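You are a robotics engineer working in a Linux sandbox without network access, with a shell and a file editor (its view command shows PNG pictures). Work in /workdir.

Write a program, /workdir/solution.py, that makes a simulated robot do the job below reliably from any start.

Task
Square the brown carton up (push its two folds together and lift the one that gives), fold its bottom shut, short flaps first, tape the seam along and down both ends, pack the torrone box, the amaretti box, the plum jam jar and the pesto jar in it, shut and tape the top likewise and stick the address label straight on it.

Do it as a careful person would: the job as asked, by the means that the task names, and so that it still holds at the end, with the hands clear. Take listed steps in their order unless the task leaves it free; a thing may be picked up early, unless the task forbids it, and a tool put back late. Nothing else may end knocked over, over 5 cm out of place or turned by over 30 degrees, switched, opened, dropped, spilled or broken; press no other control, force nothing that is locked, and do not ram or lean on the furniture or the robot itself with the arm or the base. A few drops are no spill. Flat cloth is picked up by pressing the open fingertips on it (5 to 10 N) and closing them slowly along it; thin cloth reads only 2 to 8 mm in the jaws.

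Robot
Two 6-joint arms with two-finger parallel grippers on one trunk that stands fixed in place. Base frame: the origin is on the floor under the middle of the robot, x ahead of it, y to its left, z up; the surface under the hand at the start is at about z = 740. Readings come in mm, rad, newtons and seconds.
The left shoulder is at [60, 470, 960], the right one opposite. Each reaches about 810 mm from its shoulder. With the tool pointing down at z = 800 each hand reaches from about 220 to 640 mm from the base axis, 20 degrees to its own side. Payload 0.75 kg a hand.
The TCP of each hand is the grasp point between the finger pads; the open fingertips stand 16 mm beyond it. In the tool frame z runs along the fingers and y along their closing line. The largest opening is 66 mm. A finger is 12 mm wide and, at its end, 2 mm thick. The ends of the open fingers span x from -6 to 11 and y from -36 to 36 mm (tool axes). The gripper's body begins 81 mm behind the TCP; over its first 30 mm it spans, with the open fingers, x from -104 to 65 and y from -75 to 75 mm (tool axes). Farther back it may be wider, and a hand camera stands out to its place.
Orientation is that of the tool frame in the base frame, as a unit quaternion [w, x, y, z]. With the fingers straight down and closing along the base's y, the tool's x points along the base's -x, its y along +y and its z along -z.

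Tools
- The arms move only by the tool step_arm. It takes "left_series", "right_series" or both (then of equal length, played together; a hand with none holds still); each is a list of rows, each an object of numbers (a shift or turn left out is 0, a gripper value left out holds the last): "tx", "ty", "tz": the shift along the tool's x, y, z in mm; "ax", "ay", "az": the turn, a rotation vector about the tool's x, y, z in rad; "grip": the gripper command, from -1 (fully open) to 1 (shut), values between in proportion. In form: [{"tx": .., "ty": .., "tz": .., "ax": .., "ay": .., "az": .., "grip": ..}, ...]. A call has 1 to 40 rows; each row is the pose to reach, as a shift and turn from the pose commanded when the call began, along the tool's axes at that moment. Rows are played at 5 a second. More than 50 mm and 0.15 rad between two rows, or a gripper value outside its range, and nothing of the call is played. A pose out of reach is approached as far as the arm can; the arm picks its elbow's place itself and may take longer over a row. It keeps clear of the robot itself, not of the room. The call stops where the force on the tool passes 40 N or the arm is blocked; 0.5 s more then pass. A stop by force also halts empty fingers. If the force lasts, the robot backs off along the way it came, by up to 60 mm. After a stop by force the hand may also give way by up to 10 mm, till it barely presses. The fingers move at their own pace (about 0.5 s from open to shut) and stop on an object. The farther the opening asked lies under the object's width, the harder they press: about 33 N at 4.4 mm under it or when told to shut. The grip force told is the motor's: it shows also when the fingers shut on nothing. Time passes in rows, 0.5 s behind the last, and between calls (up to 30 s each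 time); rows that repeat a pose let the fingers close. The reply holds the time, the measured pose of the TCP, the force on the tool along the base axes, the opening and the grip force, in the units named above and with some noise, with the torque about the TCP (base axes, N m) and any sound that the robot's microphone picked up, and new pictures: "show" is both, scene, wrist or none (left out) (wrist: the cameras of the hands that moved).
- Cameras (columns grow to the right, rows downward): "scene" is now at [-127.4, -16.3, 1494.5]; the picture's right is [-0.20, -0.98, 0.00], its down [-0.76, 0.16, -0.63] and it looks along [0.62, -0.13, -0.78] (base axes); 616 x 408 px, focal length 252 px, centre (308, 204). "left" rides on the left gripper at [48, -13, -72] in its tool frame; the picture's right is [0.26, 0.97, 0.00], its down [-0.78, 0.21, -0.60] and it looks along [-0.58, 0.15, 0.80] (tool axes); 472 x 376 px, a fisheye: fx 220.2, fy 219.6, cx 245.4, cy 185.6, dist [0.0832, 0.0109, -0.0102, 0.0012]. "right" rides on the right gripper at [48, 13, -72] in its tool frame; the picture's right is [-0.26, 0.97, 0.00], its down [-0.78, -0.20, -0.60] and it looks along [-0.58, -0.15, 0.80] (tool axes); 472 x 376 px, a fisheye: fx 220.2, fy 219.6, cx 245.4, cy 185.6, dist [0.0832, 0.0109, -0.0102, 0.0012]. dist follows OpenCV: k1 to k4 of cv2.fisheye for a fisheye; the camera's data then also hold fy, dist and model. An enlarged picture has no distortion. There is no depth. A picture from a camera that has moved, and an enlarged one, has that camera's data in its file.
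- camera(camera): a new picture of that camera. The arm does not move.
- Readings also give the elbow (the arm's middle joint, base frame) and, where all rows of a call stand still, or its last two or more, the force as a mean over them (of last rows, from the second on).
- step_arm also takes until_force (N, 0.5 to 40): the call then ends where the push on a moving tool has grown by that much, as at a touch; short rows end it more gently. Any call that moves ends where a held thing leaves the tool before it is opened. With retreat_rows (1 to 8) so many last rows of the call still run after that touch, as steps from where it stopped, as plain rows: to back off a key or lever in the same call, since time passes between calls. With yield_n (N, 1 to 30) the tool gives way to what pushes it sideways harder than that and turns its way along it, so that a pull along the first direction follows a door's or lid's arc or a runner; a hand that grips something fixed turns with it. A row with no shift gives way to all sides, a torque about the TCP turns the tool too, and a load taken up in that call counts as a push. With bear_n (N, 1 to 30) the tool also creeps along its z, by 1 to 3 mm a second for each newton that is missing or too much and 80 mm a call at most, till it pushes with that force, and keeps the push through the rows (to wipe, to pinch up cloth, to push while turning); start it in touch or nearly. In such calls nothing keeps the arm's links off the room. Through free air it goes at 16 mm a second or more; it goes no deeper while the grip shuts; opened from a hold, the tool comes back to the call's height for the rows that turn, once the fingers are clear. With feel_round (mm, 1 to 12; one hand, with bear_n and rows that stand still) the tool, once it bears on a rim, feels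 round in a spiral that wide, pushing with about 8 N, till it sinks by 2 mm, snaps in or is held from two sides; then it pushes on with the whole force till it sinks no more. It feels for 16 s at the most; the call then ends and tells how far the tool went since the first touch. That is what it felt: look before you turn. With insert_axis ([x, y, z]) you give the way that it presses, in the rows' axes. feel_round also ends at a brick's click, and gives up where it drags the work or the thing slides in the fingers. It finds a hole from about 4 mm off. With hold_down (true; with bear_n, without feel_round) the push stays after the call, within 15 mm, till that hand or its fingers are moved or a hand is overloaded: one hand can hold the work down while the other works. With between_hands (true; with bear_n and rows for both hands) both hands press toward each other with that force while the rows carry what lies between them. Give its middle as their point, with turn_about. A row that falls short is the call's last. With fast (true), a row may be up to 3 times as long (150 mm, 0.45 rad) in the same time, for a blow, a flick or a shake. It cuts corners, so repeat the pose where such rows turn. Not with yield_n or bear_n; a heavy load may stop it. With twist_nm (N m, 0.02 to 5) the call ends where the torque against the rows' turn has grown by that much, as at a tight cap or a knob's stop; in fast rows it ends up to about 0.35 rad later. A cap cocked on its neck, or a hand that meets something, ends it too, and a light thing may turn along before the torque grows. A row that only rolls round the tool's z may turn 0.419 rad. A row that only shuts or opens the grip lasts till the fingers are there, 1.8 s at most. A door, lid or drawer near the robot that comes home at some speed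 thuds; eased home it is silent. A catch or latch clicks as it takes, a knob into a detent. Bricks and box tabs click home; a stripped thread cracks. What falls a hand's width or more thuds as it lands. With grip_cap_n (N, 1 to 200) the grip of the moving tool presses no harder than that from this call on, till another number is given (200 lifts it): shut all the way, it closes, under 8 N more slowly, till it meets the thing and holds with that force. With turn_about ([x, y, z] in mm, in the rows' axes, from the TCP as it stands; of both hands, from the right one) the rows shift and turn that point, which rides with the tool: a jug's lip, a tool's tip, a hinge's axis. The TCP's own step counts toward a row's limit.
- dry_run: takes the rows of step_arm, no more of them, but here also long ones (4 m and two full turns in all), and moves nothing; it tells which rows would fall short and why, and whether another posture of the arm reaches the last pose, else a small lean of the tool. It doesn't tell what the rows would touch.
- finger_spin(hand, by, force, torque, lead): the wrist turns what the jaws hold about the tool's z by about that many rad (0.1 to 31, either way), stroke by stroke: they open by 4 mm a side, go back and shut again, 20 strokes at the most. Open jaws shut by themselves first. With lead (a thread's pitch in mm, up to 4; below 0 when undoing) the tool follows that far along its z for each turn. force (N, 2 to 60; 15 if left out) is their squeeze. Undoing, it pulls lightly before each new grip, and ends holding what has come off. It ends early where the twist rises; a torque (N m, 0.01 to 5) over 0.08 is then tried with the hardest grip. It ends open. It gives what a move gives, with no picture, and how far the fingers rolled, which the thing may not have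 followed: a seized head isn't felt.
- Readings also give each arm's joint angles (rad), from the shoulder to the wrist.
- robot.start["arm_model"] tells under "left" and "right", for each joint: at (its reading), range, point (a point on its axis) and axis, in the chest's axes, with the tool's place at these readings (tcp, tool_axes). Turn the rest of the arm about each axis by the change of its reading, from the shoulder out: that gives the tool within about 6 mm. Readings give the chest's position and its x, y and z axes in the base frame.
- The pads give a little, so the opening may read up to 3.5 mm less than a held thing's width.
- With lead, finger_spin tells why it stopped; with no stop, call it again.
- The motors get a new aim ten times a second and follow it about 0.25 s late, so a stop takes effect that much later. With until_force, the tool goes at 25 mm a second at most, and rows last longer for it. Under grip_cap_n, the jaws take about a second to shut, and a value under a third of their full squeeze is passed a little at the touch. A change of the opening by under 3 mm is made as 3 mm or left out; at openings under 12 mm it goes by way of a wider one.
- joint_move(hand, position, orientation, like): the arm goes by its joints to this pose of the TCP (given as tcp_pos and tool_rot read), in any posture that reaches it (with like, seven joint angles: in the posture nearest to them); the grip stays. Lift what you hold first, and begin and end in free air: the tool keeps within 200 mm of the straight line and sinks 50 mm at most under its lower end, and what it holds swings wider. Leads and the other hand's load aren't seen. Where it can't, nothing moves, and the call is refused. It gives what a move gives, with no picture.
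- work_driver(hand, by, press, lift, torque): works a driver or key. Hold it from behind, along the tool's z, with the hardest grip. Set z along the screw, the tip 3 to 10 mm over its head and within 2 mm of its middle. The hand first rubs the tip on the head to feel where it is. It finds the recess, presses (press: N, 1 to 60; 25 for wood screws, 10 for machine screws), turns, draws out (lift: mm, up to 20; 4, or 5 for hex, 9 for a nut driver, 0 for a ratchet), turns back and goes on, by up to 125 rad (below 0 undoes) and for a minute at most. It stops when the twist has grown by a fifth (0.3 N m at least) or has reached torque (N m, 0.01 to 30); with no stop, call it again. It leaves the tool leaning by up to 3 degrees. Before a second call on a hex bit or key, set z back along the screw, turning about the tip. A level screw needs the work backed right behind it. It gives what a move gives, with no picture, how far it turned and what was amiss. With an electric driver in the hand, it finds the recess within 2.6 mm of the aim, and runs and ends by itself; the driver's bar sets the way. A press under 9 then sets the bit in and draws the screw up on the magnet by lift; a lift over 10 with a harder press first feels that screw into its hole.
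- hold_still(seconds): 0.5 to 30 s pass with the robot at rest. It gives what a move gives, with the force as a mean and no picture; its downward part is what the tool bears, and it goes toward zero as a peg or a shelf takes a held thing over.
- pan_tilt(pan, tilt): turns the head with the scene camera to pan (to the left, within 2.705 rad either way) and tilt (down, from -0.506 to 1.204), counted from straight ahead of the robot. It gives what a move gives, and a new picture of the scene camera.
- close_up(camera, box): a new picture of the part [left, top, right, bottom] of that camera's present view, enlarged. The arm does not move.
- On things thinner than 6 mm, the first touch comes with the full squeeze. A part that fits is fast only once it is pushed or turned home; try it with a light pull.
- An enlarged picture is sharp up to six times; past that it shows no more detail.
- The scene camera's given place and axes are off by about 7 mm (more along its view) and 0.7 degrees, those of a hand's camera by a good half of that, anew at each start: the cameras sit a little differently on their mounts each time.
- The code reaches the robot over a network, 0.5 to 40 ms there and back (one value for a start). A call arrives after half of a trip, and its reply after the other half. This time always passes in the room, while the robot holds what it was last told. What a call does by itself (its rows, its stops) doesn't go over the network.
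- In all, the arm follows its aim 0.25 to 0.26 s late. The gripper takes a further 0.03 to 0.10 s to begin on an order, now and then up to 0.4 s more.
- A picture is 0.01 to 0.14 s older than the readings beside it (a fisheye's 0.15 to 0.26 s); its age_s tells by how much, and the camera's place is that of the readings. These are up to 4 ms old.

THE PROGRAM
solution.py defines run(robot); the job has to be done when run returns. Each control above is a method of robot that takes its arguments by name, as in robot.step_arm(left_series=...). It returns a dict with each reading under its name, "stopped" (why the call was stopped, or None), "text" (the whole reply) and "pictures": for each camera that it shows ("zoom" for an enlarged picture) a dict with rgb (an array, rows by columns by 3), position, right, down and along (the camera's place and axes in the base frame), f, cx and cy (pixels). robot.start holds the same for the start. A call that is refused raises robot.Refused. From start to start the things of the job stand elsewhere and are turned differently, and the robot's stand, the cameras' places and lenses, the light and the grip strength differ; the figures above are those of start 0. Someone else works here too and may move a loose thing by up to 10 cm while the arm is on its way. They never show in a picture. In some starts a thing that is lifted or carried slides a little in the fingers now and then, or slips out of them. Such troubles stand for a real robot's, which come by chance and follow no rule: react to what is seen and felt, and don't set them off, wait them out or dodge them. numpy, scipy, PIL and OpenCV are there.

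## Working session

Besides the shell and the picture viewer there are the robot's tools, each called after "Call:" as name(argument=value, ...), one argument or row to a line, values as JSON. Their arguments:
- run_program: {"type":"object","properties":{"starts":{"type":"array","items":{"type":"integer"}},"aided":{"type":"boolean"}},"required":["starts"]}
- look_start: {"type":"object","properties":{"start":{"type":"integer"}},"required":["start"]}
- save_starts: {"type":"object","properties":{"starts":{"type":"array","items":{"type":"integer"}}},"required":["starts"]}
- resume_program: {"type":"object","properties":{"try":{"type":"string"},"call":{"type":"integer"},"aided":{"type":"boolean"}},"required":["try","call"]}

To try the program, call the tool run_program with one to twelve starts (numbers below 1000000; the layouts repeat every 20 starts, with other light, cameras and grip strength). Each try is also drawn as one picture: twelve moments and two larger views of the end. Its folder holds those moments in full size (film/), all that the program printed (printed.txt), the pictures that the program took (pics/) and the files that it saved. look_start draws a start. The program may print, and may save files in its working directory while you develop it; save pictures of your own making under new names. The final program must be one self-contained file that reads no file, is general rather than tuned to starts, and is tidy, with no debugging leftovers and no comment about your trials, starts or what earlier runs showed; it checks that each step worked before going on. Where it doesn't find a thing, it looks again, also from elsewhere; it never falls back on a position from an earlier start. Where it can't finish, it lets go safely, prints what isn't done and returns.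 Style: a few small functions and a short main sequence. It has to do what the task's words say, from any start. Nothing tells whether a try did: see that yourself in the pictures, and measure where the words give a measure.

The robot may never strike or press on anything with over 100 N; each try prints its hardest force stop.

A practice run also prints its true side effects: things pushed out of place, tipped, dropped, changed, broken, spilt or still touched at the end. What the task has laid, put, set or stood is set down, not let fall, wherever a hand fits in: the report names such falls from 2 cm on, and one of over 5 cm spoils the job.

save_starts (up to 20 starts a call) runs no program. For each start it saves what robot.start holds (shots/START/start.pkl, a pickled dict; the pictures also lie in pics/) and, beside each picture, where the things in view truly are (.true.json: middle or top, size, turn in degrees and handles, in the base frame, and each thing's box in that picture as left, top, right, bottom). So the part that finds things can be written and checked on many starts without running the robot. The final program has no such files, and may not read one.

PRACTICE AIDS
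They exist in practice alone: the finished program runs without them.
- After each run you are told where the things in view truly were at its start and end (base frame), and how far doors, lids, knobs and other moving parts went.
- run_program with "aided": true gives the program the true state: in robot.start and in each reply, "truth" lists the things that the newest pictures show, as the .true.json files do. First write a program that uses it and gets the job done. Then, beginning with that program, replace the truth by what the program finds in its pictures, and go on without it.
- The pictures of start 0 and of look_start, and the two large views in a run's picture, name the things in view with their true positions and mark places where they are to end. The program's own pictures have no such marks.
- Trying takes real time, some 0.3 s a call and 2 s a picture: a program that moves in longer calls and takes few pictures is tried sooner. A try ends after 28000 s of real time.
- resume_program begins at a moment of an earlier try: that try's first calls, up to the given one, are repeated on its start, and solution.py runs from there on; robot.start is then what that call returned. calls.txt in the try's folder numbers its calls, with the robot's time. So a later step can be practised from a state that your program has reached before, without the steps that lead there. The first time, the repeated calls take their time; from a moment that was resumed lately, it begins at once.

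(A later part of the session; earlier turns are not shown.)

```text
truly, at the start (base frame, mm): brown carton middle [445.0, -120.0, 742.0], turned -90.0 degrees; torrone box middle [485.0, 195.0, 755.0], turned 174.0 degrees; brown carton inside top [395.0, -120.0, 823.0], turned -90.0 degrees; amaretti box middle [493.0, 90.0, 758.0], turned -89.0 degrees; plum jam jar middle [405.0, 52.0, 770.0], turned 145.0 degrees; pesto jar middle [337.0, 182.0, 770.0], turned -23.0 degrees; address label middle [605.0, 90.0, 815.0], turned -90.0 degrees; brown carton left bottom flap middle [353.0, -85.0, 748.0], turned to 0.0 degrees (shut 90.0, open 0.0); brown carton front bottom flap middle [349.0, -120.0, 742.0], turned to 0.0 degrees (shut 90.0, open 0.0); brown carton left wall middle [445.0, -85.0, 748.0], turned to 2.0 degrees (shut 90.0, open 0.0); brown carton back bottom flap middle [349.0, -280.0, 751.0], turned to 0.0 degrees (shut 90.0, open 0.0); brown carton back wall middle [445.0, -280.0, 751.0], turned to 178.0 degrees (shut 90.0, open 0.0); brown carton left top flap middle [537.0, -85.0, 748.0], turned to 0.0 degrees (shut 90.0, open 0.0); brown carton front top flap middle [541.0, -120.0, 742.0], turned to 0.0 degrees (shut 90.0, open 0.0); brown carton back top flap middle [541.0, -280.0, 751.0], turned to 0.0 degrees (shut 90.0, open 0.0); label feeder middle [631.0, 90.0, 777.0], turned -90.0 degrees
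truly, at the end (base frame, mm): brown carton middle [436.0, -155.0, 797.0], turned -58.0 degrees; address label middle [405.0, -185.0, 855.0], turned -148.0 degrees; brown carton right top flap middle [408.0, -267.0, 848.0], turned to 92.3 degrees (shut 90.0, open 0.0); red tape gun middle [470.0, -495.0, 769.0], turned 9.0 degrees; brown carton right wall middle [431.0, -300.0, 797.0], turned to 87.7 degrees (shut 90.0, open 0.0); brown carton back top flap middle [336.0, -226.0, 853.0], turned to 90.2 degrees (shut 90.0, open 0.0); brown carton back wall middle [301.0, -248.0, 797.0], turned to 92.3 degrees (shut 90.0, open 0.0); brown carton front top flap middle [402.0, -177.0, 853.0], turned to 90.3 degrees (shut 90.0, open 0.0); brown carton left top flap middle [329.0, -137.0, 849.0], turned to 90.0 degrees (shut 90.0, open 0.0); brown carton left wall middle [306.0, -103.0, 797.0], turned to 87.7 degrees (shut 90.0, open 0.0)
truly, parts that move: brown carton left bottom flap turns from 90 (shut) to 0 (open) degrees: 0 at the start, 0 to 161.4 on the way, 89.7 at the end; brown carton front bottom flap turns from 90 (shut) to 0 (open) degrees: 0 at the start, 0 to 90.5 on the way, 90 at the end; brown carton left wall turns from 90 (shut) to 0 (open) degrees: 2 at the start, 2 to 135 on the way, 87.7 at the end; brown carton back bottom flap turns from 90 (shut) to 0 (open) degrees: 0 at the start, 0 to 90.6 on the way, 90 at the end; brown carton back wall turns from 90 (shut) to 0 (open) degrees: 178 at the start, 45 to 178 on the way, 92.3 at the end; brown carton left top flap turns from 90 (shut) to 0 (open) degrees: 0 at the start, -107.3 to 143.7 on the way, 90 at the end; brown carton front top flap turns from 90 (shut) to 0 (open) degrees: 0 at the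 start, -104.5 to 90.3 on the way, 90.3 at the end; brown carton back top flap turns from 90 (shut) to 0 (open) degrees: 0 at the start, -107.9 to 90.3 on the way, 90.2 at the end
The carton is packed, taped and labelled.

start 268: the program ran to its end; ended at 1214 s after 875 calls; force stops 0; side effects: none; picture: runs/112_start268/film.png
truly, at the start (base frame, mm): brown carton middle [345.0, -170.0, 742.0], turned -90.0 degrees; torrone box middle [272.0, 0.0, 755.0], turned -12.0 degrees; brown carton inside top [295.0, -170.0, 823.0], turned -90.0 degrees; amaretti box middle [393.0, 40.0, 758.0], turned -89.0 degrees; plum jam jar middle [376.0, 163.0, 770.0], turned -15.0 degrees; pesto jar middle [238.0, 108.0, 770.0], turned -164.0 degrees; address label middle [505.0, 40.0, 815.0], turned -90.0 degrees; brown carton left wall middle [345.0, -135.0, 748.0], turned to 2.0 degrees (shut 90.0, open 0.0); brown carton left top flap middle [437.0, -135.0, 748.0], turned to 0.0 degrees (shut 90.0, open 0.0); brown carton front top flap middle [441.0, -170.0, 742.0], turned to 0.0 degrees (shut 90.0, open 0.0); brown carton back wall middle [345.0, -330.0, 751.0], turned to 178.0 degrees (shut 90.0, open 0.0); brown carton left bottom flap middle [253.0, -135.0, 748.0], turned to 0.0 degrees (shut 90.0, open 0.0); brown carton front bottom flap middle [249.0, -170.0, 742.0], turned to 0.0 degrees (shut 90.0, open 0.0); brown carton back top flap middle [441.0, -330.0, 751.0], turned to 0.0 degrees (shut 90.0, open 0.0); brown carton back bottom flap middle [249.0, -330.0, 751.0], turned to 0.0 degrees (shut 90.0, open 0.0); label feeder middle [531.0, 40.0, 777.0], turned -90.0 degrees
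truly, at the end (base frame, mm): brown carton middle [408.0, -147.0, 797.0], turned -56.0 degrees; address label middle [374.0, -176.0, 855.0], turned -146.0 degrees; red tape gun middle [370.0, -546.0, 769.0], turned 8.0 degrees; brown carton right top flap middle [383.0, -259.0, 848.0], turned to 92.2 degrees (shut 90.0, open 0.0); brown carton right wall middle [407.0, -292.0, 797.0], turned to 87.7 degrees (shut 90.0, open 0.0); brown carton back top flap middle [309.0, -220.0, 853.0], turned to 90.2 degrees (shut 90.0, open 0.0); brown carton back wall middle [275.0, -243.0, 797.0], turned to 92.3 degrees (shut 90.0, open 0.0); brown carton front top flap middle [374.0, -169.0, 853.0], turned to 90.3 degrees (shut 90.0, open 0.0); brown carton left top flap middle [300.0, -131.0, 849.0], turned to 90.0 degrees (shut 90.0, open 0.0)
truly, parts that move: brown carton left wall turns from 90 (shut) to 0 (open) degrees: 2 at the start, 2 to 135 on the way, 87.7 at the end; brown carton left top flap turns from 90 (shut) to 0 (open) degrees: 0 at the start, -107.5 to 143.6 on the way, 90 at the end; brown carton front top flap turns from 90 (shut) to 0 (open) degrees: 0 at the start, -105.9 to 90.3 on the way, 90.3 at the end; brown carton back wall turns from 90 (shut) to 0 (open) degrees: 178 at the start, 45 to 178 on the way, 92.3 at the end; brown carton left bottom flap turns from 90 (shut) to 0 (open) degrees: 0 at the start, 0 to 162.7 on the way, 89.7 at the end; brown carton front bottom flap turns from 90 (shut) to 0 (open) degrees: 0 at the start, -0.1 to 90.5 on the way, 90 at the end; brown carton back top flap turns from 90 (shut) to 0 (open) degrees: 0 at the start, -103.5 to 90.3 on the way, 90.2 at the end; brown carton back bottom flap turns from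 90 (shut) to 0 (open) degrees: 0 at the start, -0.1 to 90.6 on the way, 90 at the end
The carton is packed, taped and labelled.

start 269: the program ran to its end; ended at 1372 s after 958 calls; force stops 0; side effects: none; picture: runs/112_start269/film.png
truly, at the start (base frame, mm): brown carton middle [459.0, -55.0, 742.0], turned -91.0 degrees; torrone box middle [362.0, 163.0, 755.0], turned -100.0 degrees; brown carton inside top [409.0, -54.0, 823.0], turned -91.0 degrees; amaretti box middle [469.0, 149.0, 758.0], turned -90.0 degrees; plum jam jar middle [280.0, 98.0, 770.0], turned 72.0 degrees; pesto jar middle [277.0, 253.0, 770.0], turned -102.0 degrees; address label middle [601.0, 145.0, 815.0], turned -63.0 degrees; brown carton left bottom flap middle [367.0, -19.0, 748.0], turned to 0.0 degrees (shut 90.0, open 0.0); brown carton front bottom flap middle [362.0, -54.0, 742.0], turned to 0.0 degrees (shut 90.0, open 0.0); brown carton left wall middle [459.0, -20.0, 748.0], turned to 2.0 degrees (shut 90.0, open 0.0); brown carton back bottom flap middle [360.0, -213.0, 751.0], turned to 0.0 degrees (shut 90.0, open 0.0); brown carton back wall middle [456.0, -215.0, 751.0], turned to 178.0 degrees (shut 90.0, open 0.0); label feeder middle [624.0, 157.0, 777.0], turned -63.0 degrees; brown carton left top flap middle [552.0, -22.0, 748.0], turned to 0.0 degrees (shut 90.0, open 0.0); brown carton front top flap middle [555.0, -57.0, 742.0], turned to 0.0 degrees (shut 90.0, open 0.0); brown carton back top flap middle [552.0, -217.0, 751.0], turned to 0.0 degrees (shut 90.0, open 0.0)
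truly, at the end (base frame, mm): brown carton middle [408.0, -157.0, 797.0], turned -57.0 degrees; address label middle [377.0, -184.0, 855.0], turned -147.0 degrees; brown carton right top flap middle [381.0, -269.0, 848.0], turned to 92.2 degrees (shut 90.0, open 0.0); red tape gun middle [444.0, -491.0, 769.0], turned 35.0 degrees; brown carton right wall middle [405.0, -302.0, 797.0], turned to 87.7 degrees (shut 90.0, open 0.0); brown carton back top flap middle [308.0, -229.0, 853.0], turned to 90.2 degrees (shut 90.0, open 0.0); brown carton front top flap middle [374.0, -179.0, 853.0], turned to 90.3 degrees (shut 90.0, open 0.0); brown carton back wall middle [274.0, -251.0, 797.0], turned to 92.3 degrees (shut 90.0, open 0.0); brown carton left top flap middle [301.0, -139.0, 849.0], turned to 90.0 degrees (shut 90.0, open 0.0)
truly, parts that move: brown carton left bottom flap turns from 90 (shut) to 0 (open) degrees: 0 at the start, 0 to 165.2 on the way, 89.7 at the end; brown carton front bottom flap turns from 90 (shut) to 0 (open) degrees: 0 at the start, 0 to 90.6 on the way, 90 at the end; brown carton left wall turns from 90 (shut) to 0 (open) degrees: 2 at the start, 2 to 135 on the way, 87.7 at the end; brown carton back bottom flap turns from 90 (shut) to 0 (open) degrees: 0 at the start, 0 to 90.5 on the way, 90 at the end; brown carton back wall turns from 90 (shut) to 0 (open) degrees: 178 at the start, 45 to 178 on the way, 92.3 at the end; brown carton left top flap turns from 90 (shut) to 0 (open) degrees: 0 at the start, -111 to 143.6 on the way, 90 at the end; brown carton front top flap turns from 90 (shut) to 0 (open) degrees: 0 at the start, -106.2 to 90.3 on the way, 90.3 at the end; brown carton back top flap turns from 90 (shut)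 to 0 (open) degrees: 0 at the start, -103.5 to 90.4 on the way, 90.2 at the end
The carton is packed, taped and labelled.

start 270: the program ran to its end; ended at 1248 s after 904 calls; force stops 0; side effects: none; picture: runs/112_start270/film.png
truly, at the start (base frame, mm): brown carton middle [345.0, -155.0, 742.0], turned -71.0 degrees; torrone box middle [410.0, 77.0, 755.0], turned -87.0 degrees; brown carton inside top [298.0, -171.0, 823.0], turned -71.0 degrees; amaretti box middle [430.0, 256.0, 758.0], turned 142.0 degrees; plum jam jar middle [287.0, 43.0, 770.0], turned -85.0 degrees; pesto jar middle [267.0, 129.0, 770.0], turned -108.0 degrees; address label middle [580.0, 117.0, 815.0], turned -76.0 degrees; label feeder middle [605.0, 123.0, 777.0], turned -76.0 degrees; brown carton back wall middle [396.0, -306.0, 751.0], turned to 178.0 degrees (shut 90.0, open 0.0); brown carton left top flap middle [421.0, -92.0, 748.0], turned to 0.0 degrees (shut 90.0, open 0.0); brown carton back top flap middle [487.0, -276.0, 751.0], turned to 0.0 degrees (shut 90.0, open 0.0); brown carton back bottom flap middle [304.0, -337.0, 751.0], turned to 0.0 degrees (shut 90.0, open 0.0); brown carton left wall middle [334.0, -121.0, 748.0], turned to 2.0 degrees (shut 90.0, open 0.0); brown carton front top flap middle [436.0, -124.0, 742.0], turned to 0.0 degrees (shut 90.0, open 0.0); brown carton front bottom flap middle [253.0, -185.0, 742.0], turned to 0.0 degrees (shut 90.0, open 0.0); brown carton left bottom flap middle [246.0, -151.0, 748.0], turned to 0.0 degrees (shut 90.0, open 0.0)
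truly, at the end (base frame, mm): brown carton middle [408.0, -155.0, 797.0], turned -58.0 degrees; address label middle [377.0, -183.0, 855.0], turned -149.0 degrees; brown carton right top flap middle [379.0, -266.0, 848.0], turned to 92.3 degrees (shut 90.0, open 0.0); red tape gun middle [461.0, -511.0, 769.0], turned 15.0 degrees; brown carton right wall middle [401.0, -300.0, 797.0], turned to 87.6 degrees (shut 90.0, open 0.0); brown carton back top flap middle [307.0, -224.0, 853.0], turned to 90.2 degrees (shut 90.0, open 0.0); brown carton front top flap middle [374.0, -176.0, 853.0], turned to 90.3 degrees (shut 90.0, open 0.0); brown carton back wall middle [272.0, -246.0, 797.0], turned to 92.4 degrees (shut 90.0, open 0.0); brown carton left top flap middle [302.0, -134.0, 849.0], turned to 90.0 degrees (shut 90.0, open 0.0)
truly, parts that move: brown carton back wall turns from 90 (shut) to 0 (open) degrees: 178 at the start, 45 to 178 on the way, 92.4 at the end; brown carton left top flap turns from 90 (shut) to 0 (open) degrees: 0 at the start, -109.8 to 143.7 on the way, 90 at the end; brown carton back top flap turns from 90 (shut) to 0 (open) degrees: 0 at the start, -108.2 to 90.3 on the way, 90.2 at the end; brown carton back bottom flap turns from 90 (shut) to 0 (open) degrees: 0 at the start, 0 to 90.6 on the way, 90 at the end; brown carton left wall turns from 90 (shut) to 0 (open) degrees: 2 at the start, 2 to 135 on the way, 87.6 at the end; brown carton front top flap turns from 90 (shut) to 0 (open) degrees: 0 at the start, -106.7 to 90.3 on the way, 90.3 at the end; brown carton front bottom flap turns from 90 (shut) to 0 (open) degrees: 0 at the start, 0 to 90.5 on the way, 90 at the end; brown carton left bottom flap turns from 90 (shut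) to 0 (open) degrees: 0 at the start, 0 to 161.1 on the way, 89.7 at the end
The carton is packed, taped and labelled.

start 271: the program ran to its end; ended at 1086 s after 914 calls; force stops 0; side effects: none; picture: runs/112_start271/film.png
truly, at the start (base frame, mm): brown carton middle [328.0, -267.0, 742.0], turned -74.0 degrees; torrone box middle [367.0, -11.0, 755.0], turned -99.0 degrees; brown carton inside top [280.0, -280.0, 823.0], turned -74.0 degrees; amaretti box middle [261.0, 157.0, 758.0], turned 171.0 degrees; plum jam jar middle [226.0, -59.0, 770.0], turned -86.0 degrees; pesto jar middle [222.0, 56.0, 770.0], turned -177.0 degrees; address label middle [500.0, 86.0, 815.0], turned -103.0 degrees; label feeder middle [526.0, 80.0, 777.0], turned -103.0 degrees; brown carton back wall middle [372.0, -420.0, 751.0], turned to 178.0 degrees (shut 90.0, open 0.0); brown carton back top flap middle [464.0, -394.0, 751.0], turned to 0.0 degrees (shut 90.0, open 0.0); brown carton back bottom flap middle [279.0, -447.0, 751.0], turned to 0.0 degrees (shut 90.0, open 0.0); red tape gun middle [406.0, -612.0, 769.0], turned 7.0 degrees; brown carton left top flap middle [407.0, -208.0, 748.0], turned to 0.0 degrees (shut 90.0, open 0.0); brown carton left wall middle [318.0, -233.0, 748.0], turned to 2.0 degrees (shut 90.0, open 0.0); brown carton front top flap middle [421.0, -240.0, 742.0], turned to 0.0 degrees (shut 90.0, open 0.0); brown carton front bottom flap middle [235.0, -293.0, 742.0], turned to 0.0 degrees (shut 90.0, open 0.0)
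truly, at the end (base frame, mm): brown carton middle [328.0, -267.0, 742.0], turned -74.0 degrees; torrone box middle [436.0, 342.0, 755.0], turned 180.0 degrees; brown carton inside top [280.0, -280.0, 823.0], turned -74.0 degrees; amaretti box middle [588.0, 341.0, 758.0], turned 179.0 degrees; plum jam jar middle [211.0, -56.0, 770.0], turned -92.0 degrees; pesto jar middle [205.0, 13.0, 767.0], turned 173.0 degrees; address label middle [500.0, 86.0, 815.0], turned -103.0 degrees; brown carton back wall middle [372.0, -420.0, 751.0], turned to 178.0 degrees (shut 90.0, open 0.0); brown carton back top flap middle [464.0, -394.0, 751.0], turned to 0.0 degrees (shut 90.0, open 0.0); brown carton back bottom flap middle [279.0, -447.0, 751.0], turned to 0.0 degrees (shut 90.0, open 0.0); red tape gun middle [457.0, -665.0, 769.0], turned -1.0 degrees; brown carton front top flap middle [421.0, -240.0, 742.0], turned to 0.0 degrees (shut 90.0, open 0.0); brown carton front bottom flap middle [235.0, -293.0, 742.0], turned to 0.0 degrees (shut 90.0, open 0.0); brown carton left wall middle [318.0, -233.0, 748.0], turned to 2.0 degrees (shut 90.0, open 0.0); leaflet middle [711.0, -356.0, 873.0], turned -92.0 degrees; brown carton left top flap middle [407.0, -208.0, 748.0], turned to 0.0 degrees (shut 90.0, open 0.0)
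truly, parts that move: brown carton back wall turns from 90 (shut) to 0 (open) degrees: 178 at the start, 178 to 178 on the way, 178 at the end; brown carton back top flap turns from 90 (shut) to 0 (open) degrees: 0 at the start, 0 to 0 on the way, 0 at the end; brown carton back bottom flap turns from 90 (shut) to 0 (open) degrees: 0 at the start, 0 to 0 on the way, 0 at the end; brown carton left top flap turns from 90 (shut) to 0 (open) degrees: 0 at the start, 0 to 0 on the way, 0 at the end; brown carton left wall turns from 90 (shut) to 0 (open) degrees: 2 at the start, 2 to 2 on the way, 2 at the end; brown carton front top flap turns from 90 (shut) to 0 (open) degrees: 0 at the start, 0 to 0 on the way, 0 at the end; brown carton front bottom flap turns from 90 (shut) to 0 (open) degrees: 0 at the start, 0 to 0 on the way, 0 at the end; brown carton left bottom flap turns from 90 (shut) to 0 (open) degrees: 0 at the start, 0 to 0 on the way, 0 at the end
Stopped, as the plum jam jar was moved. Not done: make room to work; slide the flat carton clear; square the carton up; stand it on its head; fold the short bottom flaps; fold the long bottom flaps; tape the bottom; turn the carton upright; spread the long top flaps; spread the short top flaps; pack the torrone box; push it to the right end; pack the amaretti box; push it to the left end; pack the plum jam jar; pack the pesto jar; fold the short top flaps; fold the long top flaps; tape the top; stick the label on; press it down; put the tape gun back.

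start 272: the program ran to its end; ended at 1221 s after 884 calls; force stops 0; side effects: none; picture: runs/112_start272/film.png
truly, at the start (base frame, mm): brown carton middle [422.0, -136.0, 742.0], turned -68.0 degrees; torrone box middle [420.0, 95.0, 755.0], turned -84.0 degrees; brown carton inside top [376.0, -154.0, 823.0], turned -68.0 degrees; amaretti box middle [507.0, 107.0, 758.0], turned -74.0 degrees; plum jam jar middle [306.0, 67.0, 770.0], turned -82.0 degrees; pesto jar middle [366.0, 247.0, 770.0], turned -75.0 degrees; address label middle [626.0, 70.0, 815.0], turned -89.0 degrees; brown carton left bottom flap middle [323.0, -138.0, 748.0], turned to 0.0 degrees (shut 90.0, open 0.0); brown carton front bottom flap middle [333.0, -172.0, 742.0], turned to 0.0 degrees (shut 90.0, open 0.0); brown carton left wall middle [409.0, -103.0, 748.0], turned to 2.0 degrees (shut 90.0, open 0.0); brown carton back bottom flap middle [393.0, -320.0, 751.0], turned to 0.0 degrees (shut 90.0, open 0.0); brown carton left top flap middle [494.0, -68.0, 748.0], turned to 0.0 degrees (shut 90.0, open 0.0); brown carton front top flap middle [511.0, -99.0, 742.0], turned to 0.0 degrees (shut 90.0, open 0.0); brown carton back wall middle [483.0, -284.0, 751.0], turned to 178.0 degrees (shut 90.0, open 0.0)
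truly, at the end (base frame, mm): brown carton middle [435.0, -150.0, 797.0], turned -58.0 degrees; address label middle [400.0, -178.0, 855.0], turned -148.0 degrees; red tape gun middle [449.0, -507.0, 769.0], turned 15.0 degrees; brown carton right top flap middle [407.0, -262.0, 848.0], turned to 92.3 degrees (shut 90.0, open 0.0); brown carton right wall middle [430.0, -295.0, 797.0], turned to 87.6 degrees (shut 90.0, open 0.0); brown carton back top flap middle [334.0, -221.0, 853.0], turned to 90.3 degrees (shut 90.0, open 0.0); brown carton back wall middle [300.0, -243.0, 797.0], turned to 92.4 degrees (shut 90.0, open 0.0); brown carton front top flap middle [400.0, -172.0, 853.0], turned to 90.3 degrees (shut 90.0, open 0.0); brown carton left top flap middle [328.0, -132.0, 849.0], turned to 90.0 degrees (shut 90.0, open 0.0)
truly, parts that move: brown carton left bottom flap turns from 90 (shut) to 0 (open) degrees: 0 at the start, 0 to 166 on the way, 89.7 at the end; brown carton front bottom flap turns from 90 (shut) to 0 (open) degrees: 0 at the start, -1.5 to 90.6 on the way, 90 at the end; brown carton left wall turns from 90 (shut) to 0 (open) degrees: 2 at the start, 2 to 135 on the way, 87.6 at the end; brown carton back bottom flap turns from 90 (shut) to 0 (open) degrees: 0 at the start, -1.5 to 90.5 on the way, 90 at the end; brown carton left top flap turns from 90 (shut) to 0 (open) degrees: 0 at the start, -108.8 to 143.8 on the way, 90 at the end; brown carton front top flap turns from 90 (shut) to 0 (open) degrees: 0 at the start, -105.1 to 90.3 on the way, 90.3 at the end; brown carton back wall turns from 90 (shut) to 0 (open) degrees: 178 at the start, 45 to 178 on the way, 92.4 at the end; brown carton back top flap turns from 90 (shut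) to 0 (open) degrees: 0 at the start, -106.5 to 90.3 on the way, 90.3 at the end
The carton is packed, taped and labelled.

start 273: the program ran to its end; ended at 1313 s after 921 calls; force stops 0; side effects: none; picture: runs/112_start273/film.png
truly, at the start (base frame, mm): brown carton middle [339.0, -158.0, 742.0], turned -62.0 degrees; torrone box middle [405.0, 184.0, 755.0], turned 159.0 degrees; brown carton inside top [295.0, -181.0, 823.0], turned -62.0 degrees; amaretti box middle [462.0, 63.0, 758.0], turned -50.0 degrees; plum jam jar middle [272.0, 34.0, 770.0], turned -87.0 degrees; pesto jar middle [263.0, 126.0, 770.0], turned -68.0 degrees; address label middle [577.0, 69.0, 815.0], turned -84.0 degrees; brown carton left wall middle [322.0, -127.0, 748.0], turned to 2.0 degrees (shut 90.0, open 0.0); brown carton front top flap middle [424.0, -113.0, 742.0], turned to 0.0 degrees (shut 90.0, open 0.0); brown carton back wall middle [414.0, -299.0, 751.0], turned to 178.0 degrees (shut 90.0, open 0.0); brown carton left top flap middle [404.0, -83.0, 748.0], turned to 0.0 degrees (shut 90.0, open 0.0); brown carton front bottom flap middle [254.0, -203.0, 742.0], turned to 0.0 degrees (shut 90.0, open 0.0); brown carton left bottom flap middle [241.0, -171.0, 748.0], turned to 0.0 degrees (shut 90.0, open 0.0); brown carton back top flap middle [499.0, -254.0, 751.0], turned to 0.0 degrees (shut 90.0, open 0.0); brown carton back bottom flap middle [329.0, -344.0, 751.0], turned to 0.0 degrees (shut 90.0, open 0.0); label feeder middle [603.0, 72.0, 777.0], turned -84.0 degrees
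truly, at the end (base frame, mm): brown carton middle [401.0, -149.0, 797.0], turned -57.0 degrees; address label middle [372.0, -177.0, 855.0], turned -148.0 degrees; red tape gun middle [412.0, -512.0, 769.0], turned 27.0 degrees; brown carton right top flap middle [374.0, -261.0, 848.0], turned to 92.3 degrees (shut 90.0, open 0.0); brown carton right wall middle [397.0, -295.0, 797.0], turned to 87.6 degrees (shut 90.0, open 0.0); brown carton back top flap middle [301.0, -221.0, 853.0], turned to 90.3 degrees (shut 90.0, open 0.0); brown carton front top flap middle [367.0, -171.0, 853.0], turned to 90.3 degrees (shut 90.0, open 0.0); brown carton back wall middle [267.0, -243.0, 797.0], turned to 92.4 degrees (shut 90.0, open 0.0); brown carton left top flap middle [294.0, -131.0, 849.0], turned to 90.0 degrees (shut 90.0, open 0.0)
truly, parts that move: brown carton left wall turns from 90 (shut) to 0 (open) degrees: 2 at the start, 2 to 135 on the way, 87.6 at the end; brown carton front top flap turns from 90 (shut) to 0 (open) degrees: 0 at the start, -105.3 to 90.3 on the way, 90.3 at the end; brown carton back wall turns from 90 (shut) to 0 (open) degrees: 178 at the start, 45 to 178 on the way, 92.4 at the end; brown carton left top flap turns from 90 (shut) to 0 (open) degrees: 0 at the start, -107.2 to 143.8 on the way, 90 at the end; brown carton front bottom flap turns from 90 (shut) to 0 (open) degrees: 0 at the start, 0 to 90.5 on the way, 90 at the end; brown carton left bottom flap turns from 90 (shut) to 0 (open) degrees: 0 at the start, 0 to 162.8 on the way, 89.7 at the end; brown carton back top flap turns from 90 (shut) to 0 (open) degrees: 0 at the start, -103.4 to 90.3 on the way, 90.3 at the end; brown carton back bottom flap turns from 90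 (shut) to 0 (open) degrees: 0 at the start, 0 to 90.5 on the way, 90 at the end
The carton is packed, taped and labelled.

start 274: the program ran to its end; ended at 1273 s after 889 calls; force stops 0; side effects: none; picture: runs/112_start274/film.png
truly, at the start (base frame, mm): brown carton middle [395.0, -20.0, 742.0], turned -90.0 degrees; torrone box middle [360.0, 195.0, 755.0], turned -89.0 degrees; brown carton inside top [345.0, -20.0, 823.0], turned -90.0 degrees; amaretti box middle [443.0, 190.0, 758.0], turned -89.0 degrees; plum jam jar middle [271.0, 140.0, 770.0], turned -75.0 degrees; pesto jar middle [370.0, 320.0, 770.0], turned 120.0 degrees; address label middle [555.0, 190.0, 815.0], turned -90.0 degrees; brown carton left bottom flap middle [303.0, 15.0, 748.0], turned to 0.0 degrees (shut 90.0, open 0.0); brown carton left wall middle [395.0, 15.0, 748.0], turned to 2.0 degrees (shut 90.0, open 0.0); brown carton front bottom flap middle [299.0, -20.0, 742.0], turned to 0.0 degrees (shut 90.0, open 0.0); brown carton back wall middle [395.0, -180.0, 751.0], turned to 178.0 degrees (shut 90.0, open 0.0); brown carton back bottom flap middle [299.0, -180.0, 751.0], turned to 0.0 degrees (shut 90.0, open 0.0); brown carton left top flap middle [487.0, 15.0, 748.0], turned to 0.0 degrees (shut 90.0, open 0.0); brown carton front top flap middle [491.0, -20.0, 742.0], turned to 0.0 degrees (shut 90.0, open 0.0); brown carton back top flap middle [491.0, -180.0, 751.0], turned to 0.0 degrees (shut 90.0, open 0.0); label feeder middle [581.0, 190.0, 777.0], turned -90.0 degrees
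truly, at the end (base frame, mm): brown carton middle [408.0, 19.0, 797.0], turned -88.0 degrees; address label middle [368.0, 5.0, 855.0], turned -177.0 degrees; red tape gun middle [422.0, -395.0, 769.0], turned 9.0 degrees; brown carton left wall middle [322.0, 129.0, 797.0], turned to 87.7 degrees (shut 90.0, open 0.0); label feeder middle [581.0, 190.0, 777.0], turned -90.0 degrees; brown carton left top flap middle [325.0, 88.0, 849.0], turned to 90.0 degrees (shut 90.0, open 0.0); brown carton right wall middle [331.0, -104.0, 797.0], turned to 87.7 degrees (shut 90.0, open 0.0)
truly, parts that move: brown carton left bottom flap turns from 90 (shut) to 0 (open) degrees: 0 at the start, 0 to 162 on the way, 89.7 at the end; brown carton left wall turns from 90 (shut) to 0 (open) degrees: 2 at the start, 2 to 135 on the way, 87.7 at the end; brown carton front bottom flap turns from 90 (shut) to 0 (open) degrees: 0 at the start, -0.2 to 90.5 on the way, 90 at the end; brown carton back wall turns from 90 (shut) to 0 (open) degrees: 178 at the start, 45 to 178 on the way, 92.3 at the end; brown carton back bottom flap turns from 90 (shut) to 0 (open) degrees: 0 at the start, -0.3 to 90.6 on the way, 90 at the end; brown carton left top flap turns from 90 (shut) to 0 (open) degrees: 0 at the start, -107.4 to 143.5 on the way, 90 at the end; brown carton front top flap turns from 90 (shut) to 0 (open) degrees: 0 at the start, -105.6 to 90.3 on the way, 90.3 at the end; brown carton back top flap turns from 90 (shut) to 0 (open) degrees: 0 at the start, -103.4 to 90.4 on the way, 90.2 at the end
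The carton is packed, taped and labelled.

start 275: the program ran to its end; ended at 1325 s after 974 calls; force stops 0; side effects: none; picture: runs/112_start275/film.png
truly, at the start (base frame, mm): brown carton middle [424.0, -119.0, 742.0], turned -94.0 degrees; torrone box middle [618.0, 194.0, 755.0], turned -11.0 degrees; brown carton inside top [374.0, -116.0, 823.0], turned -94.0 degrees; amaretti box middle [468.0, 130.0, 758.0], turned -84.0 degrees; plum jam jar middle [358.0, 101.0, 770.0], turned -87.0 degrees; pesto jar middle [365.0, 257.0, 770.0], turned -32.0 degrees; address label middle [592.0, 60.0, 815.0], turned -103.0 degrees; brown carton left bottom flap middle [334.0, -78.0, 748.0], turned to 0.0 degrees (shut 90.0, open 0.0); brown carton front bottom flap middle [328.0, -112.0, 742.0], turned to 0.0 degrees (shut 90.0, open 0.0); brown carton back bottom flap middle [316.0, -272.0, 751.0], turned to 0.0 degrees (shut 90.0, open 0.0); brown carton left wall middle [426.0, -84.0, 748.0], turned to 2.0 degrees (shut 90.0, open 0.0); brown carton back wall middle [412.0, -279.0, 751.0], turned to 178.0 degrees (shut 90.0, open 0.0); brown carton left top flap middle [519.0, -91.0, 748.0], turned to 0.0 degrees (shut 90.0, open 0.0); brown carton front top flap middle [520.0, -126.0, 742.0], turned to 0.0 degrees (shut 90.0, open 0.0); brown carton back top flap middle [508.0, -286.0, 751.0], turned to 0.0 degrees (shut 90.0, open 0.0); label feeder middle [617.0, 55.0, 777.0], turned -103.0 degrees
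truly, at the end (base frame, mm): brown carton middle [436.0, -154.0, 797.0], turned -58.0 degrees; address label middle [403.0, -182.0, 855.0], turned -148.0 degrees; brown carton right top flap middle [408.0, -266.0, 848.0], turned to 92.3 degrees (shut 90.0, open 0.0); red tape gun middle [451.0, -467.0, 769.0], turned 8.0 degrees; brown carton right wall middle [431.0, -300.0, 797.0], turned to 87.6 degrees (shut 90.0, open 0.0); brown carton back top flap middle [335.0, -226.0, 853.0], turned to 90.2 degrees (shut 90.0, open 0.0); brown carton back wall middle [301.0, -247.0, 797.0], turned to 92.4 degrees (shut 90.0, open 0.0); brown carton front top flap middle [401.0, -176.0, 853.0], turned to 90.3 degrees (shut 90.0, open 0.0); brown carton left top flap middle [329.0, -136.0, 849.0], turned to 90.0 degrees (shut 90.0, open 0.0)
truly, parts that move: brown carton left bottom flap turns from 90 (shut) to 0 (open) degrees: 0 at the start, 0 to 168.5 on the way, 89.7 at the end; brown carton front bottom flap turns from 90 (shut) to 0 (open) degrees: 0 at the start, 0 to 90.6 on the way, 90 at the end; brown carton back bottom flap turns from 90 (shut) to 0 (open) degrees: 0 at the start, 0 to 90.5 on the way, 90 at the end; brown carton left wall turns from 90 (shut) to 0 (open) degrees: 2 at the start, 2 to 135 on the way, 87.6 at the end; brown carton back wall turns from 90 (shut) to 0 (open) degrees: 178 at the start, 45 to 178 on the way, 92.4 at the end; brown carton left top flap turns from 90 (shut) to 0 (open) degrees: 0 at the start, -110 to 143.7 on the way, 90 at the end; brown carton front top flap turns from 90 (shut) to 0 (open) degrees: 0 at the start, -106.6 to 90.3 on the way, 90.3 at the end; brown carton back top flap turns from 90 (shut) to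 0 (open) degrees: 0 at the start, -107.8 to 90.3 on the way, 90.2 at the end
The carton is packed, taped and labelled.
```

```bash
cd /workdir && cp dev/sol.py state/sol_112.py && ls runs/112_start271 | head && cat runs/112_start271/printed.txt | head -20 && wc -l runs/112_start271/calls.txt && ls runs/112_start271/pics | wc -l && head -5 runs/112_start271/calls.txt | cut -c1-300
```

```text
calls.txt
film
film.png
pics
printed.txt
solution.py
Stopped, as the plum jam jar was moved. Not done: make room to work; slide the flat carton clear; square the carton up; stand it on its head; fold the short bottom flaps; fold the long bottom flaps; tape the bottom; turn the carton upright; spread the long top flaps; spread the short top flaps; pack the torrone box; push it to the right end; pack the amaretti box; push it to the left end; pack the plum jam jar; pack the pesto jar; fold the short top flaps; fold the long top flaps; tape the top; stick the label on; press it down; put the tape gun back.
914 runs/112_start271/calls.txt
438
1 1.9 s joint_move
2 2.7 s joint_move
3 3.8 s pan_tilt
4 3.9 s camera
5 4.4 s close_up
```

View /workdir/runs/112_start271/film.png

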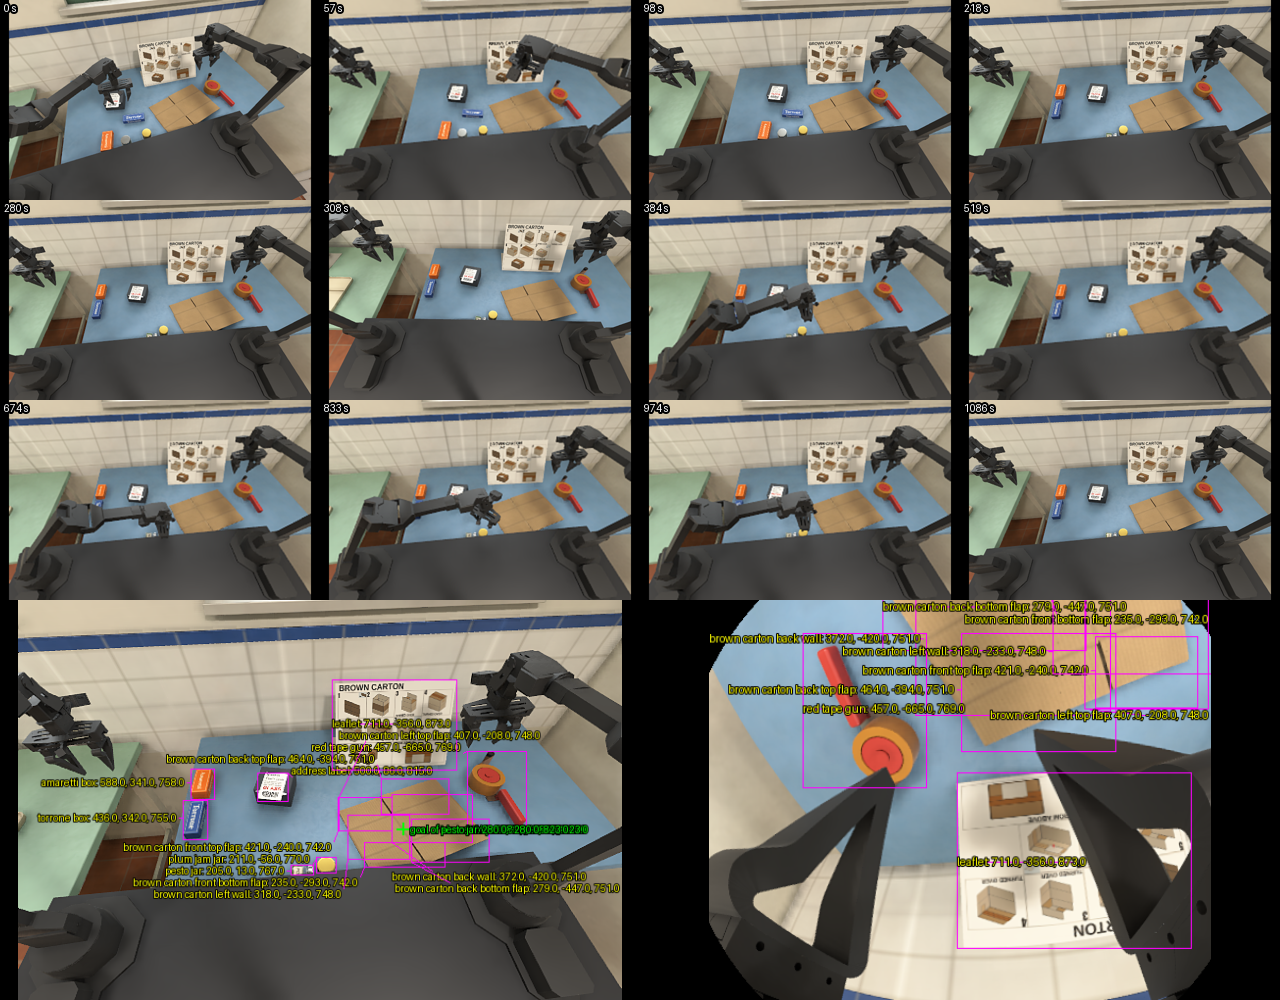

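```bash
cd /workdir && cat src/p8.py
```

```text
# ------------------------------------------------------------------------------------------------ goods and tools

HOVER = at(z=75)


def surface_points(parts, step=22):
    return np.concatenate([apply(pose, grid(*(span(-size, size, step) for size in half))) for pose, half, _ in parts])


def work_points(rig):
    """Points that the carton and the hands will pass before the goods are packed."""
    flats = [blend(rig.carton.pose, rig.opening_place, share) for share in span(0, 1, 0.34)]
    room = [block(flat, (-140, 140), (-278, 118), (10, 10)) for flat in flats]
    room.append(block(rig.packing_place, (-155, 155), (-200, 190), (20, 20)))
    hands = []
    for side in (-1, 1):
        hands += [on_flat(flat, side) for flat in flats]
        hands += [at_fold(rig.opening_place, side, 135 if side > 0 else -300, 5)]
        hands += [clasp(axis, side, gap) for gap in (107, 150)
                  for axis in (rig.opening_place @ at(z=110), turning_goal(rig) @ ry(180))]
    return np.concatenate([surface_points(room), *(apply(hand, hand_points(60)) for hand in hands)])


def lifted_way(rig, thing, goal):
    """The poses of the thing on its way to the goal, as low as the other things allow; None where they bar it."""
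    own = apply(inv(thing.pose), surface_points(thing.solid(thing.x), 28))
    for height in (2, 12) if thing is rig.gun else (14, 50, 78, 95):
        way = [at(z=height) @ blend(thing.pose, goal, share) for share in span(0, 1, 0.05)]
        room = [gaps(apply(pose, own), rig.solids(thing)).min() for pose in way]
        if min(room) > 8:
            return way
    return way if min(room) > min(room[0], 8) - 3 else None


def roomiest(rig, arm, paths, *spared):
    """The first path along which the arm has enough room, or else the one with the most; and that room.

    A path counts as tight where a hand has already been held up on it.
    """
    best = -np.inf, None
    for path in paths:
        room = rig.room({arm: path}, *spared)
        if any(near_enough(*poses, 40, 8) for poses in product(path, rig.balked)):
            room = min(room, -6)
        best = max(best, (room, path), key=lambda option: option[0])
        if best[0] > 14:
            break
    return best


def check_unmoved(rig, arm, thing, before):
    check(thing.fallen or rig.look_near(thing, thing.x, arm) and near_enough(thing.pose, before, 15, 10),
          f'the {thing.name} was moved')


def take(rig, arm, thing, path):
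    """Takes hold of the thing at the second pose of the path, looking again on the way down from the first."""
    before = thing.pose
    rig.grip([arm], thing.opening)
    rig.travel({arm: path})
    for height in (35, 0):
        check_unmoved(rig, arm, thing, before)
        grasp = thing.pose @ inv(before) @ path[1]
        rig.reach({arm: [at(z=height) @ grasp]}, speed=70)
    rig.grip([arm], 0, thing.squeeze)
    check(abs(arm.width + 1 - thing.thickness) < 4.5, f'the {thing.name} is not in the fingers')
    arm.held, arm.way, arm.load = thing, [grasp], apply(inv(arm.pose), surface_points(thing.solid(thing.x), 40))
    return grasp


def release(rig, arm, width):
    arm.held, arm.load, arm.mass = None, np.zeros((0, 3)), 0.0
    rig.grip([arm], width)


def let_go(rig, arm, thing, away):
    check(arm.holds, f'the {thing.name} slipped out')
    release(rig, arm, min(66, thing.thickness + 10))
    rig.play({arm: [away]}, speed=110)


def carry(rig, arm, thing, path):
    """Takes the thing up and sets it down again at the last pose but one."""
    grasp = take(rig, arm, thing, path)
    arm.mass = 0 if thing is rig.gun else thing.mass
    arm.way += [at(z=path[2][2, 3] - path[1][2, 3]) @ grasp, *path[3:-2]]
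    rig.play({arm: arm.way[1:2]}, speed=90)
    rig.reach({arm: path[3:-2]}, speed=130)
    rig.reach({arm: [at(z=min(8, path[-3][2, 3] - path[-2][2, 3])) @ path[-2]]}, speed=90)
    rig.play({arm: [path[-2]]}, speed=25, touch=True)
    let_go(rig, arm, thing, path[-1])


def feel_for(rig, arm, thing, goal, away):
    """After a slip over the goal, feels for the thing straight below the hand, and slides it into place."""
    rig.grip([arm], thing.opening)
    rig.reach({arm: [at(z=goal[2, 3] + 3 - arm.pose[2, 3]) @ arm.pose]}, speed=50)
    rig.grip([arm], 0, thing.squeeze)
    rig.play({arm: [goal]}, speed=25, touch=True)
    let_go(rig, arm, thing, away)


def put_back(rig, arm):
    """Takes what the hand holds back along its way, and sets it down where it was taken up.

    A jar that has slid down to its neck hangs lower.
    """
    nearest = np.argmin([distance(arm.pose, pose) for pose in arm.way])
    way = [at(z=20 if arm.width < arm.held.thickness - 4 else 0) @ pose for pose in arm.way]
    rig.play({arm: [*way[nearest:0:-1], at(z=8) @ way[0]]}, speed=110)
    rig.play({arm: [at(z=-1.5) @ way[0]]}, speed=25, touch=True)
    release(rig, arm, arm.held.opening)


def confirm(rig, arm, thing):
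    """Looks whether the thing is where the hand left it: from that hand, or else from the head."""
    if thing.fallen or not rig.look_near(thing, thing.x, arm):
        rig.rest(arm)
        check(rig.look_near(thing, thing.x), f'the {thing.name} is not where it was left')


def move_to(rig, arm, thing, goals):
    """Moves the thing into the first of these states that the hand can take it to."""
    for x in goals:
        start, goal = thing.pose, thing.pose_of(x)
        way = lifted_way(rig, thing, goal)
        poses = way and [HOVER @ start, start, way[0], way[-1], at(z=-1.5) @ goal, HOVER @ goal]
        paths = ([pose @ grasp for pose in poses] for grasp in thing.grasps(False) if way)
        room, path = roomiest(rig, arm, paths, thing)
        if room > -5:
            carry(rig, arm, thing, path)
            thing.x = x
            return confirm(rig, arm, thing)
    raise Trouble(f'the {thing.name} cannot be moved out of the way')


def grasping_room(rig, arm, thing, pose):
    return roomiest(rig, arm, ([HOVER @ pose @ grasp, pose @ grasp] for grasp in thing.grasps(False)), thing)[0]


def stands_clear(rig, thing, x, busy, margin):
    """Whether the thing would be on the table in this state, clear of the busy points and of the other things."""
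    parts, (near, right, left) = thing.solid(x), rig.edges
    points = corners(parts)
    return (points[:, 0].min() > near - 20 + margin and right + margin < points[:, 1].min()
            and points[:, 1].max() < left - 1.5 * margin and gaps(busy, parts).min() > margin
            and gaps(surface_points(parts), rig.solids(thing)).min() > 2 * margin)


def draw_out(rig, arm, thing):
    """Where the fingers cannot get round a thing, slides it clear with the fingertips on its top."""
    def clear(goal):
        x = np.r_[goal[:2, 3], thing.x[2:]]
        passing = (surface_points(thing.solid(on_way)) for on_way in np.linspace(thing.x, x, 5)[1:])
        return (stands_clear(rig, thing, x, corners(TRUNK), 3) and grasping_room(rig, arm, thing, goal) > 14
                and all(gaps(points, rig.solids(thing)).min() > -2 for points in passing))

    def path(lean, turn):
        tips = at(z=thing.size[2]) @ rz(turn) @ rx(lean) @ DOWN
        start, end = thing.pose @ tips, goal @ tips
        return [start @ at(z=-75), start @ at(z=-15), at(z=-6) @ start, at(z=-6) @ end, end @ at(z=-75)]

    if grasping_room(rig, arm, thing, thing.pose) > 4:
        return
    goals = (thing.pose @ rz(turn) @ at(y=shift) @ rz(-turn)
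             for shift, turn in grid((35, 50, 70, 100, 140), (0, 180, 45, 135, -45, -135, 90, -90)))
    goal = next(filter(clear, goals), None)
    check(goal is not None, f'the fingers cannot get round the {thing.name}')
    for leans, width in (([0], 0.3 * thing.size[0]), ([40, -40], 0)):
        rig.grip([arm], width)
        room, way = roomiest(rig, arm, (path(*choice) for choice in product(leans, (90, -90, 0, 180))), thing)
        if room > -8:
            break
    check(room > -8, f'the hand cannot get at the {thing.name}')
    rig.travel({arm: way})
    check_unmoved(rig, arm, thing, thing.pose)
    rig.reach({arm: way[1:2]})
    rig.play({arm: way[2:4]}, speed=30, touch=True)
    rig.play({arm: way[4:]})
    thing.put(goal)
    confirm(rig, arm, thing)


def set_aside(rig, thing, busy):
    """Stands one of the goods where it is clear of the work and easy to take up, unless it stands so already."""
    arm = rig.left
    flaps = [block(rig.packing_place, (-158, 158), (-120, 120), (105, 150)),
             block(rig.packing_place, (-82, 82), (-193, 193), (105, 145))]

    def waits_well(x, margin=14):
        hands = (thing.pose_of(x) @ grasp for grasp in thing.grasps(True))
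        return stands_clear(rig, thing, x, busy, margin) and any(
            rig.room({arm: [at(z=172) @ hand, hand]}, thing, also=flaps) > margin for hand in hands)

    def remoteness(x):
        """Far back and to the left; but a jar, which can roll, well inside the table's edge."""
        return x[1] + 0.3 * x[0] + 2 * isinstance(thing, Jar) * min(110, rig.edges[2] - x[1])

    rig.find(thing)
    places = grid(span(250, 580, 15), span(190, 460, 15), *(([0], [0]) if isinstance(thing, Jar) else ([0, 90],)))
    if thing.fallen:
        stand_up(rig, arm, thing, list(islice(filter(waits_well, sorted(
            places, key=lambda x: norm(x[:2] - thing.x[:2]))), 4)))
    if not waits_well(thing.x, 6):
        draw_out(rig, arm, thing)
        move_to(rig, arm, thing, filter(waits_well, sorted(places, key=remoteness, reverse=True)))


def find_afresh(rig, arm, thing):
    """Finds a thing without taking for granted which way up it is."""
    thing.dropped = True
    rig.rest(arm)
    rig.find(thing)


def stand_up(rig, arm, jar, places):
    """Stands a fallen jar up again; where the hand has no room for that, lays it down another way first."""
    goals = [np.r_[x[:2], yaw, tilt] for tilt in (0, 90) for x in places for yaw in (90, 0, -90, 180)]
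    for _ in range(3):
        if jar.fallen:
            move_to(rig, arm, jar, goals)
            find_afresh(rig, arm, jar)
    check(not jar.fallen, f'the {jar.name} lies on its side')


def drag_gun(rig, goals):
    """Drags the gun into one of these states; where it has no room to turn on the way, in stages."""
    gun = rig.gun
    if not gun.on_edge:
        draw_out(rig, rig.right, gun)
    for _ in range(4):
        move_to(rig, rig.right, gun, (x + (0, 0, share * wrapped(gun.x[2] - x[2]), 0)
                                      for share in (0, 0.5, 1) for x in goals))
        if any(near_enough(gun.pose, gun.pose_of(x), 25, 15) for x in goals):
            return
    raise Trouble('the tape gun cannot be dragged clear')


def turning_over(gun, x):
    """Ways of the hand that hang the gun from the end of its handle, turn it round and lay it down on its plate."""
    def arc(resting, turn, top, lean):
        nose = spot(*apply(gun.frame(np.r_[x[:3], resting]), (10, HANDLE[1, 3], 0))[:2], x[2])
        return [nose @ ry(share * top) @ at(-265, 0, 18) @ ry(-share * (top + lean)) @ rz(turn) @ DOWN
                for share in np.linspace(0, 1, 10)]

    for turn, spin in product((0, 180), (180, -180)):
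        up, down = arc(1, turn, 88, 0), arc(0, turn + 180, 72, 24)[::-1]
        start, end = at(z=25) @ up[-1], at(z=40) @ down[0]
        over = at(*(end - start)[:3, 3]) @ start
        yield [HOVER @ up[0], *up, start, *(over @ rz(-spin * share) for share in (0, 0.4, 0.8)), end, *down]


def toppling(_, x):
    """Ways of a shut hand that pushes the side of the roll up and over, so that the gun tips onto its plate."""
    for turn in (0, 180):
        yield [spot(*x[:3]) @ at(0, y, z) @ rz(turn) @ DOWN
               for y, z in ((60, 150), (60, 66), (28, 68), (0, 90), (-42, 110), (-42, 150))]


def set_gun_right(rig, places):
    """Drags a fallen gun to where there is room to bring it back onto its plate, at one of these places."""
    arm, gun = rig.right, rig.gun
    ways, aside, turn = (toppling, 80, gun.resting(gun.x).pitch) if gun.on_edge else (turning_over, 0, 0)
    starts = (np.r_[apply(spot(*x[:3]), (0, aside, 0))[:2], x[2] + turn, gun.x[3]] for x in places)
    drag_gun(rig, [x for x in starts if stands_clear(rig, gun, x, corners(TRUNK), 10)
                   and roomiest(rig, arm, ways(gun, x), gun)[0] > 8])
    room, way = roomiest(rig, arm, ways(gun, gun.x), gun)
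    check(room > -5, 'the tape gun cannot be set right')
    if gun.on_edge:
        rig.grip([arm], 0)
        rig.travel({arm: way})
        rig.play({arm: way[1:]}, speed=50)
    else:
        take(rig, arm, gun, way)
        for squeeze, part in ((9, way[2:11]), (gun.squeeze, way[11:17]), (9, [*way[17:], at(z=-2) @ way[-1]])):
            rig.grip([arm], 0, squeeze)
            rig.play({arm: part}, speed=60, touch=True)
        release(rig, arm, gun.opening)
        rig.play({arm: [HOVER @ arm.aim]}, speed=110)
    find_afresh(rig, arm, gun)
    check(not gun.fallen, 'the tape gun lies the wrong way up')


def park_gun(rig):
    """Lays the gun where it is clear of the work and easy to take up, unless it lies so already."""
    arm, gun = rig.right, rig.gun

    def waits_well(x, margin=14):
        return stands_clear(rig, gun, x, rig.busy, margin) and rig.room(
            {arm: gun_pickup(rig, x + (margin, 0, -margin / 3, 0))}, gun) > margin

    def places():
        return list(filter(waits_well, sorted(grid(span(430, 550, 30), span(-860, -520, 20), (0, 15), [0]),
                                              key=lambda x: norm(x - gun.x))))

    rig.find(gun)
    if gun.fallen:
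        set_gun_right(rig, places())
    if not waits_well(gun.x, 6):
        drag_gun(rig, places())


def make_room(rig):
    """Sets the gun aside, and then the goods: the boxes first, unless something is in the way of the fingers."""
    waiting = sorted(rig.goods, key=lambda thing: (isinstance(thing, Jar), thing.x[0]))
    rig.busy = work_points(rig)
    insist(rig, park_gun)
    while waiting:
        thing = max(waiting, key=lambda thing: min(5, grasping_room(rig, rig.left, thing, thing.pose)))
        insist(rig, set_aside, thing, rig.busy)
        waiting.remove(thing)


def pack(rig, thing, place):
    """Sets the thing down at a place in the carton; the fingers close along the seam."""
    arm, carton = rig.left, rig.carton

    def path(grasp, turn):
        hand = at(z=grasp[2, 3]) @ rz(turn) @ DOWN
        start, entry, goal = thing.pose @ grasp, carton.pose @ at(y=90, z=172) @ hand, carton.pose @ place @ hand
        above = carton.pose @ at(place[0, 3], max(place[1, 3], -15), 125) @ hand
        low = blend(goal, above, 0.25)
        return [HOVER @ start, start, at(z=172) @ start, entry, above, low, at(z=-1.5) @ goal, above]

    def best_way():
        ways = (path(*choice) for choice in product(thing.grasps(True), (0, 180)))
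        ways = (way for way in ways if all(rig.room({arm: part}, thing) > -8 for part in (way[1:3], way[4:7])))
        return roomiest(rig, arm, ways, thing, carton)

    rig.rest(arm)
    rig.find(carton)
    rig.find(thing)
    if thing.fallen or best_way()[0] < -8:
        set_aside(rig, thing, corners(carton.solid(carton.x)))
    room, way = best_way()
    check(room > -8, f'the hand cannot take the {thing.name} into the carton')
    try:
        carry(rig, arm, thing, way)
    except Trouble:
        if arm.holds or norm((arm.pose - way[-2])[:2, 3]) > 40:
            raise
        feel_for(rig, arm, thing, *way[-2:])
    thing.x = None
    rig.play({arm: [way[3], at(y=140) @ way[3]]})


def push_to_end(rig, arm, box):
    """With the shut fingers of the hand on that side, pushes a packed box from its flap's edge to the end wall."""
    start, end = 28 - box.thickness / 2, LENGTH / 2 - box.thickness - 6
    rig.rest()
    rig.find(rig.carton)
    way = [rig.carton.pose @ at(y=y * arm.side, z=z) @ DOWN
           for y, z in ((150, 190), (start, 175), (start, 28), (end, 28), (end - 10, 28))]
    rig.grip([arm], 0)
    rig.travel({arm: way})
    rig.reach({arm: way[1:3]}, speed=120)
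    rig.play({arm: way[3:]}, speed=40, touch=True)
    rig.play({arm: way[1::-1]})
```

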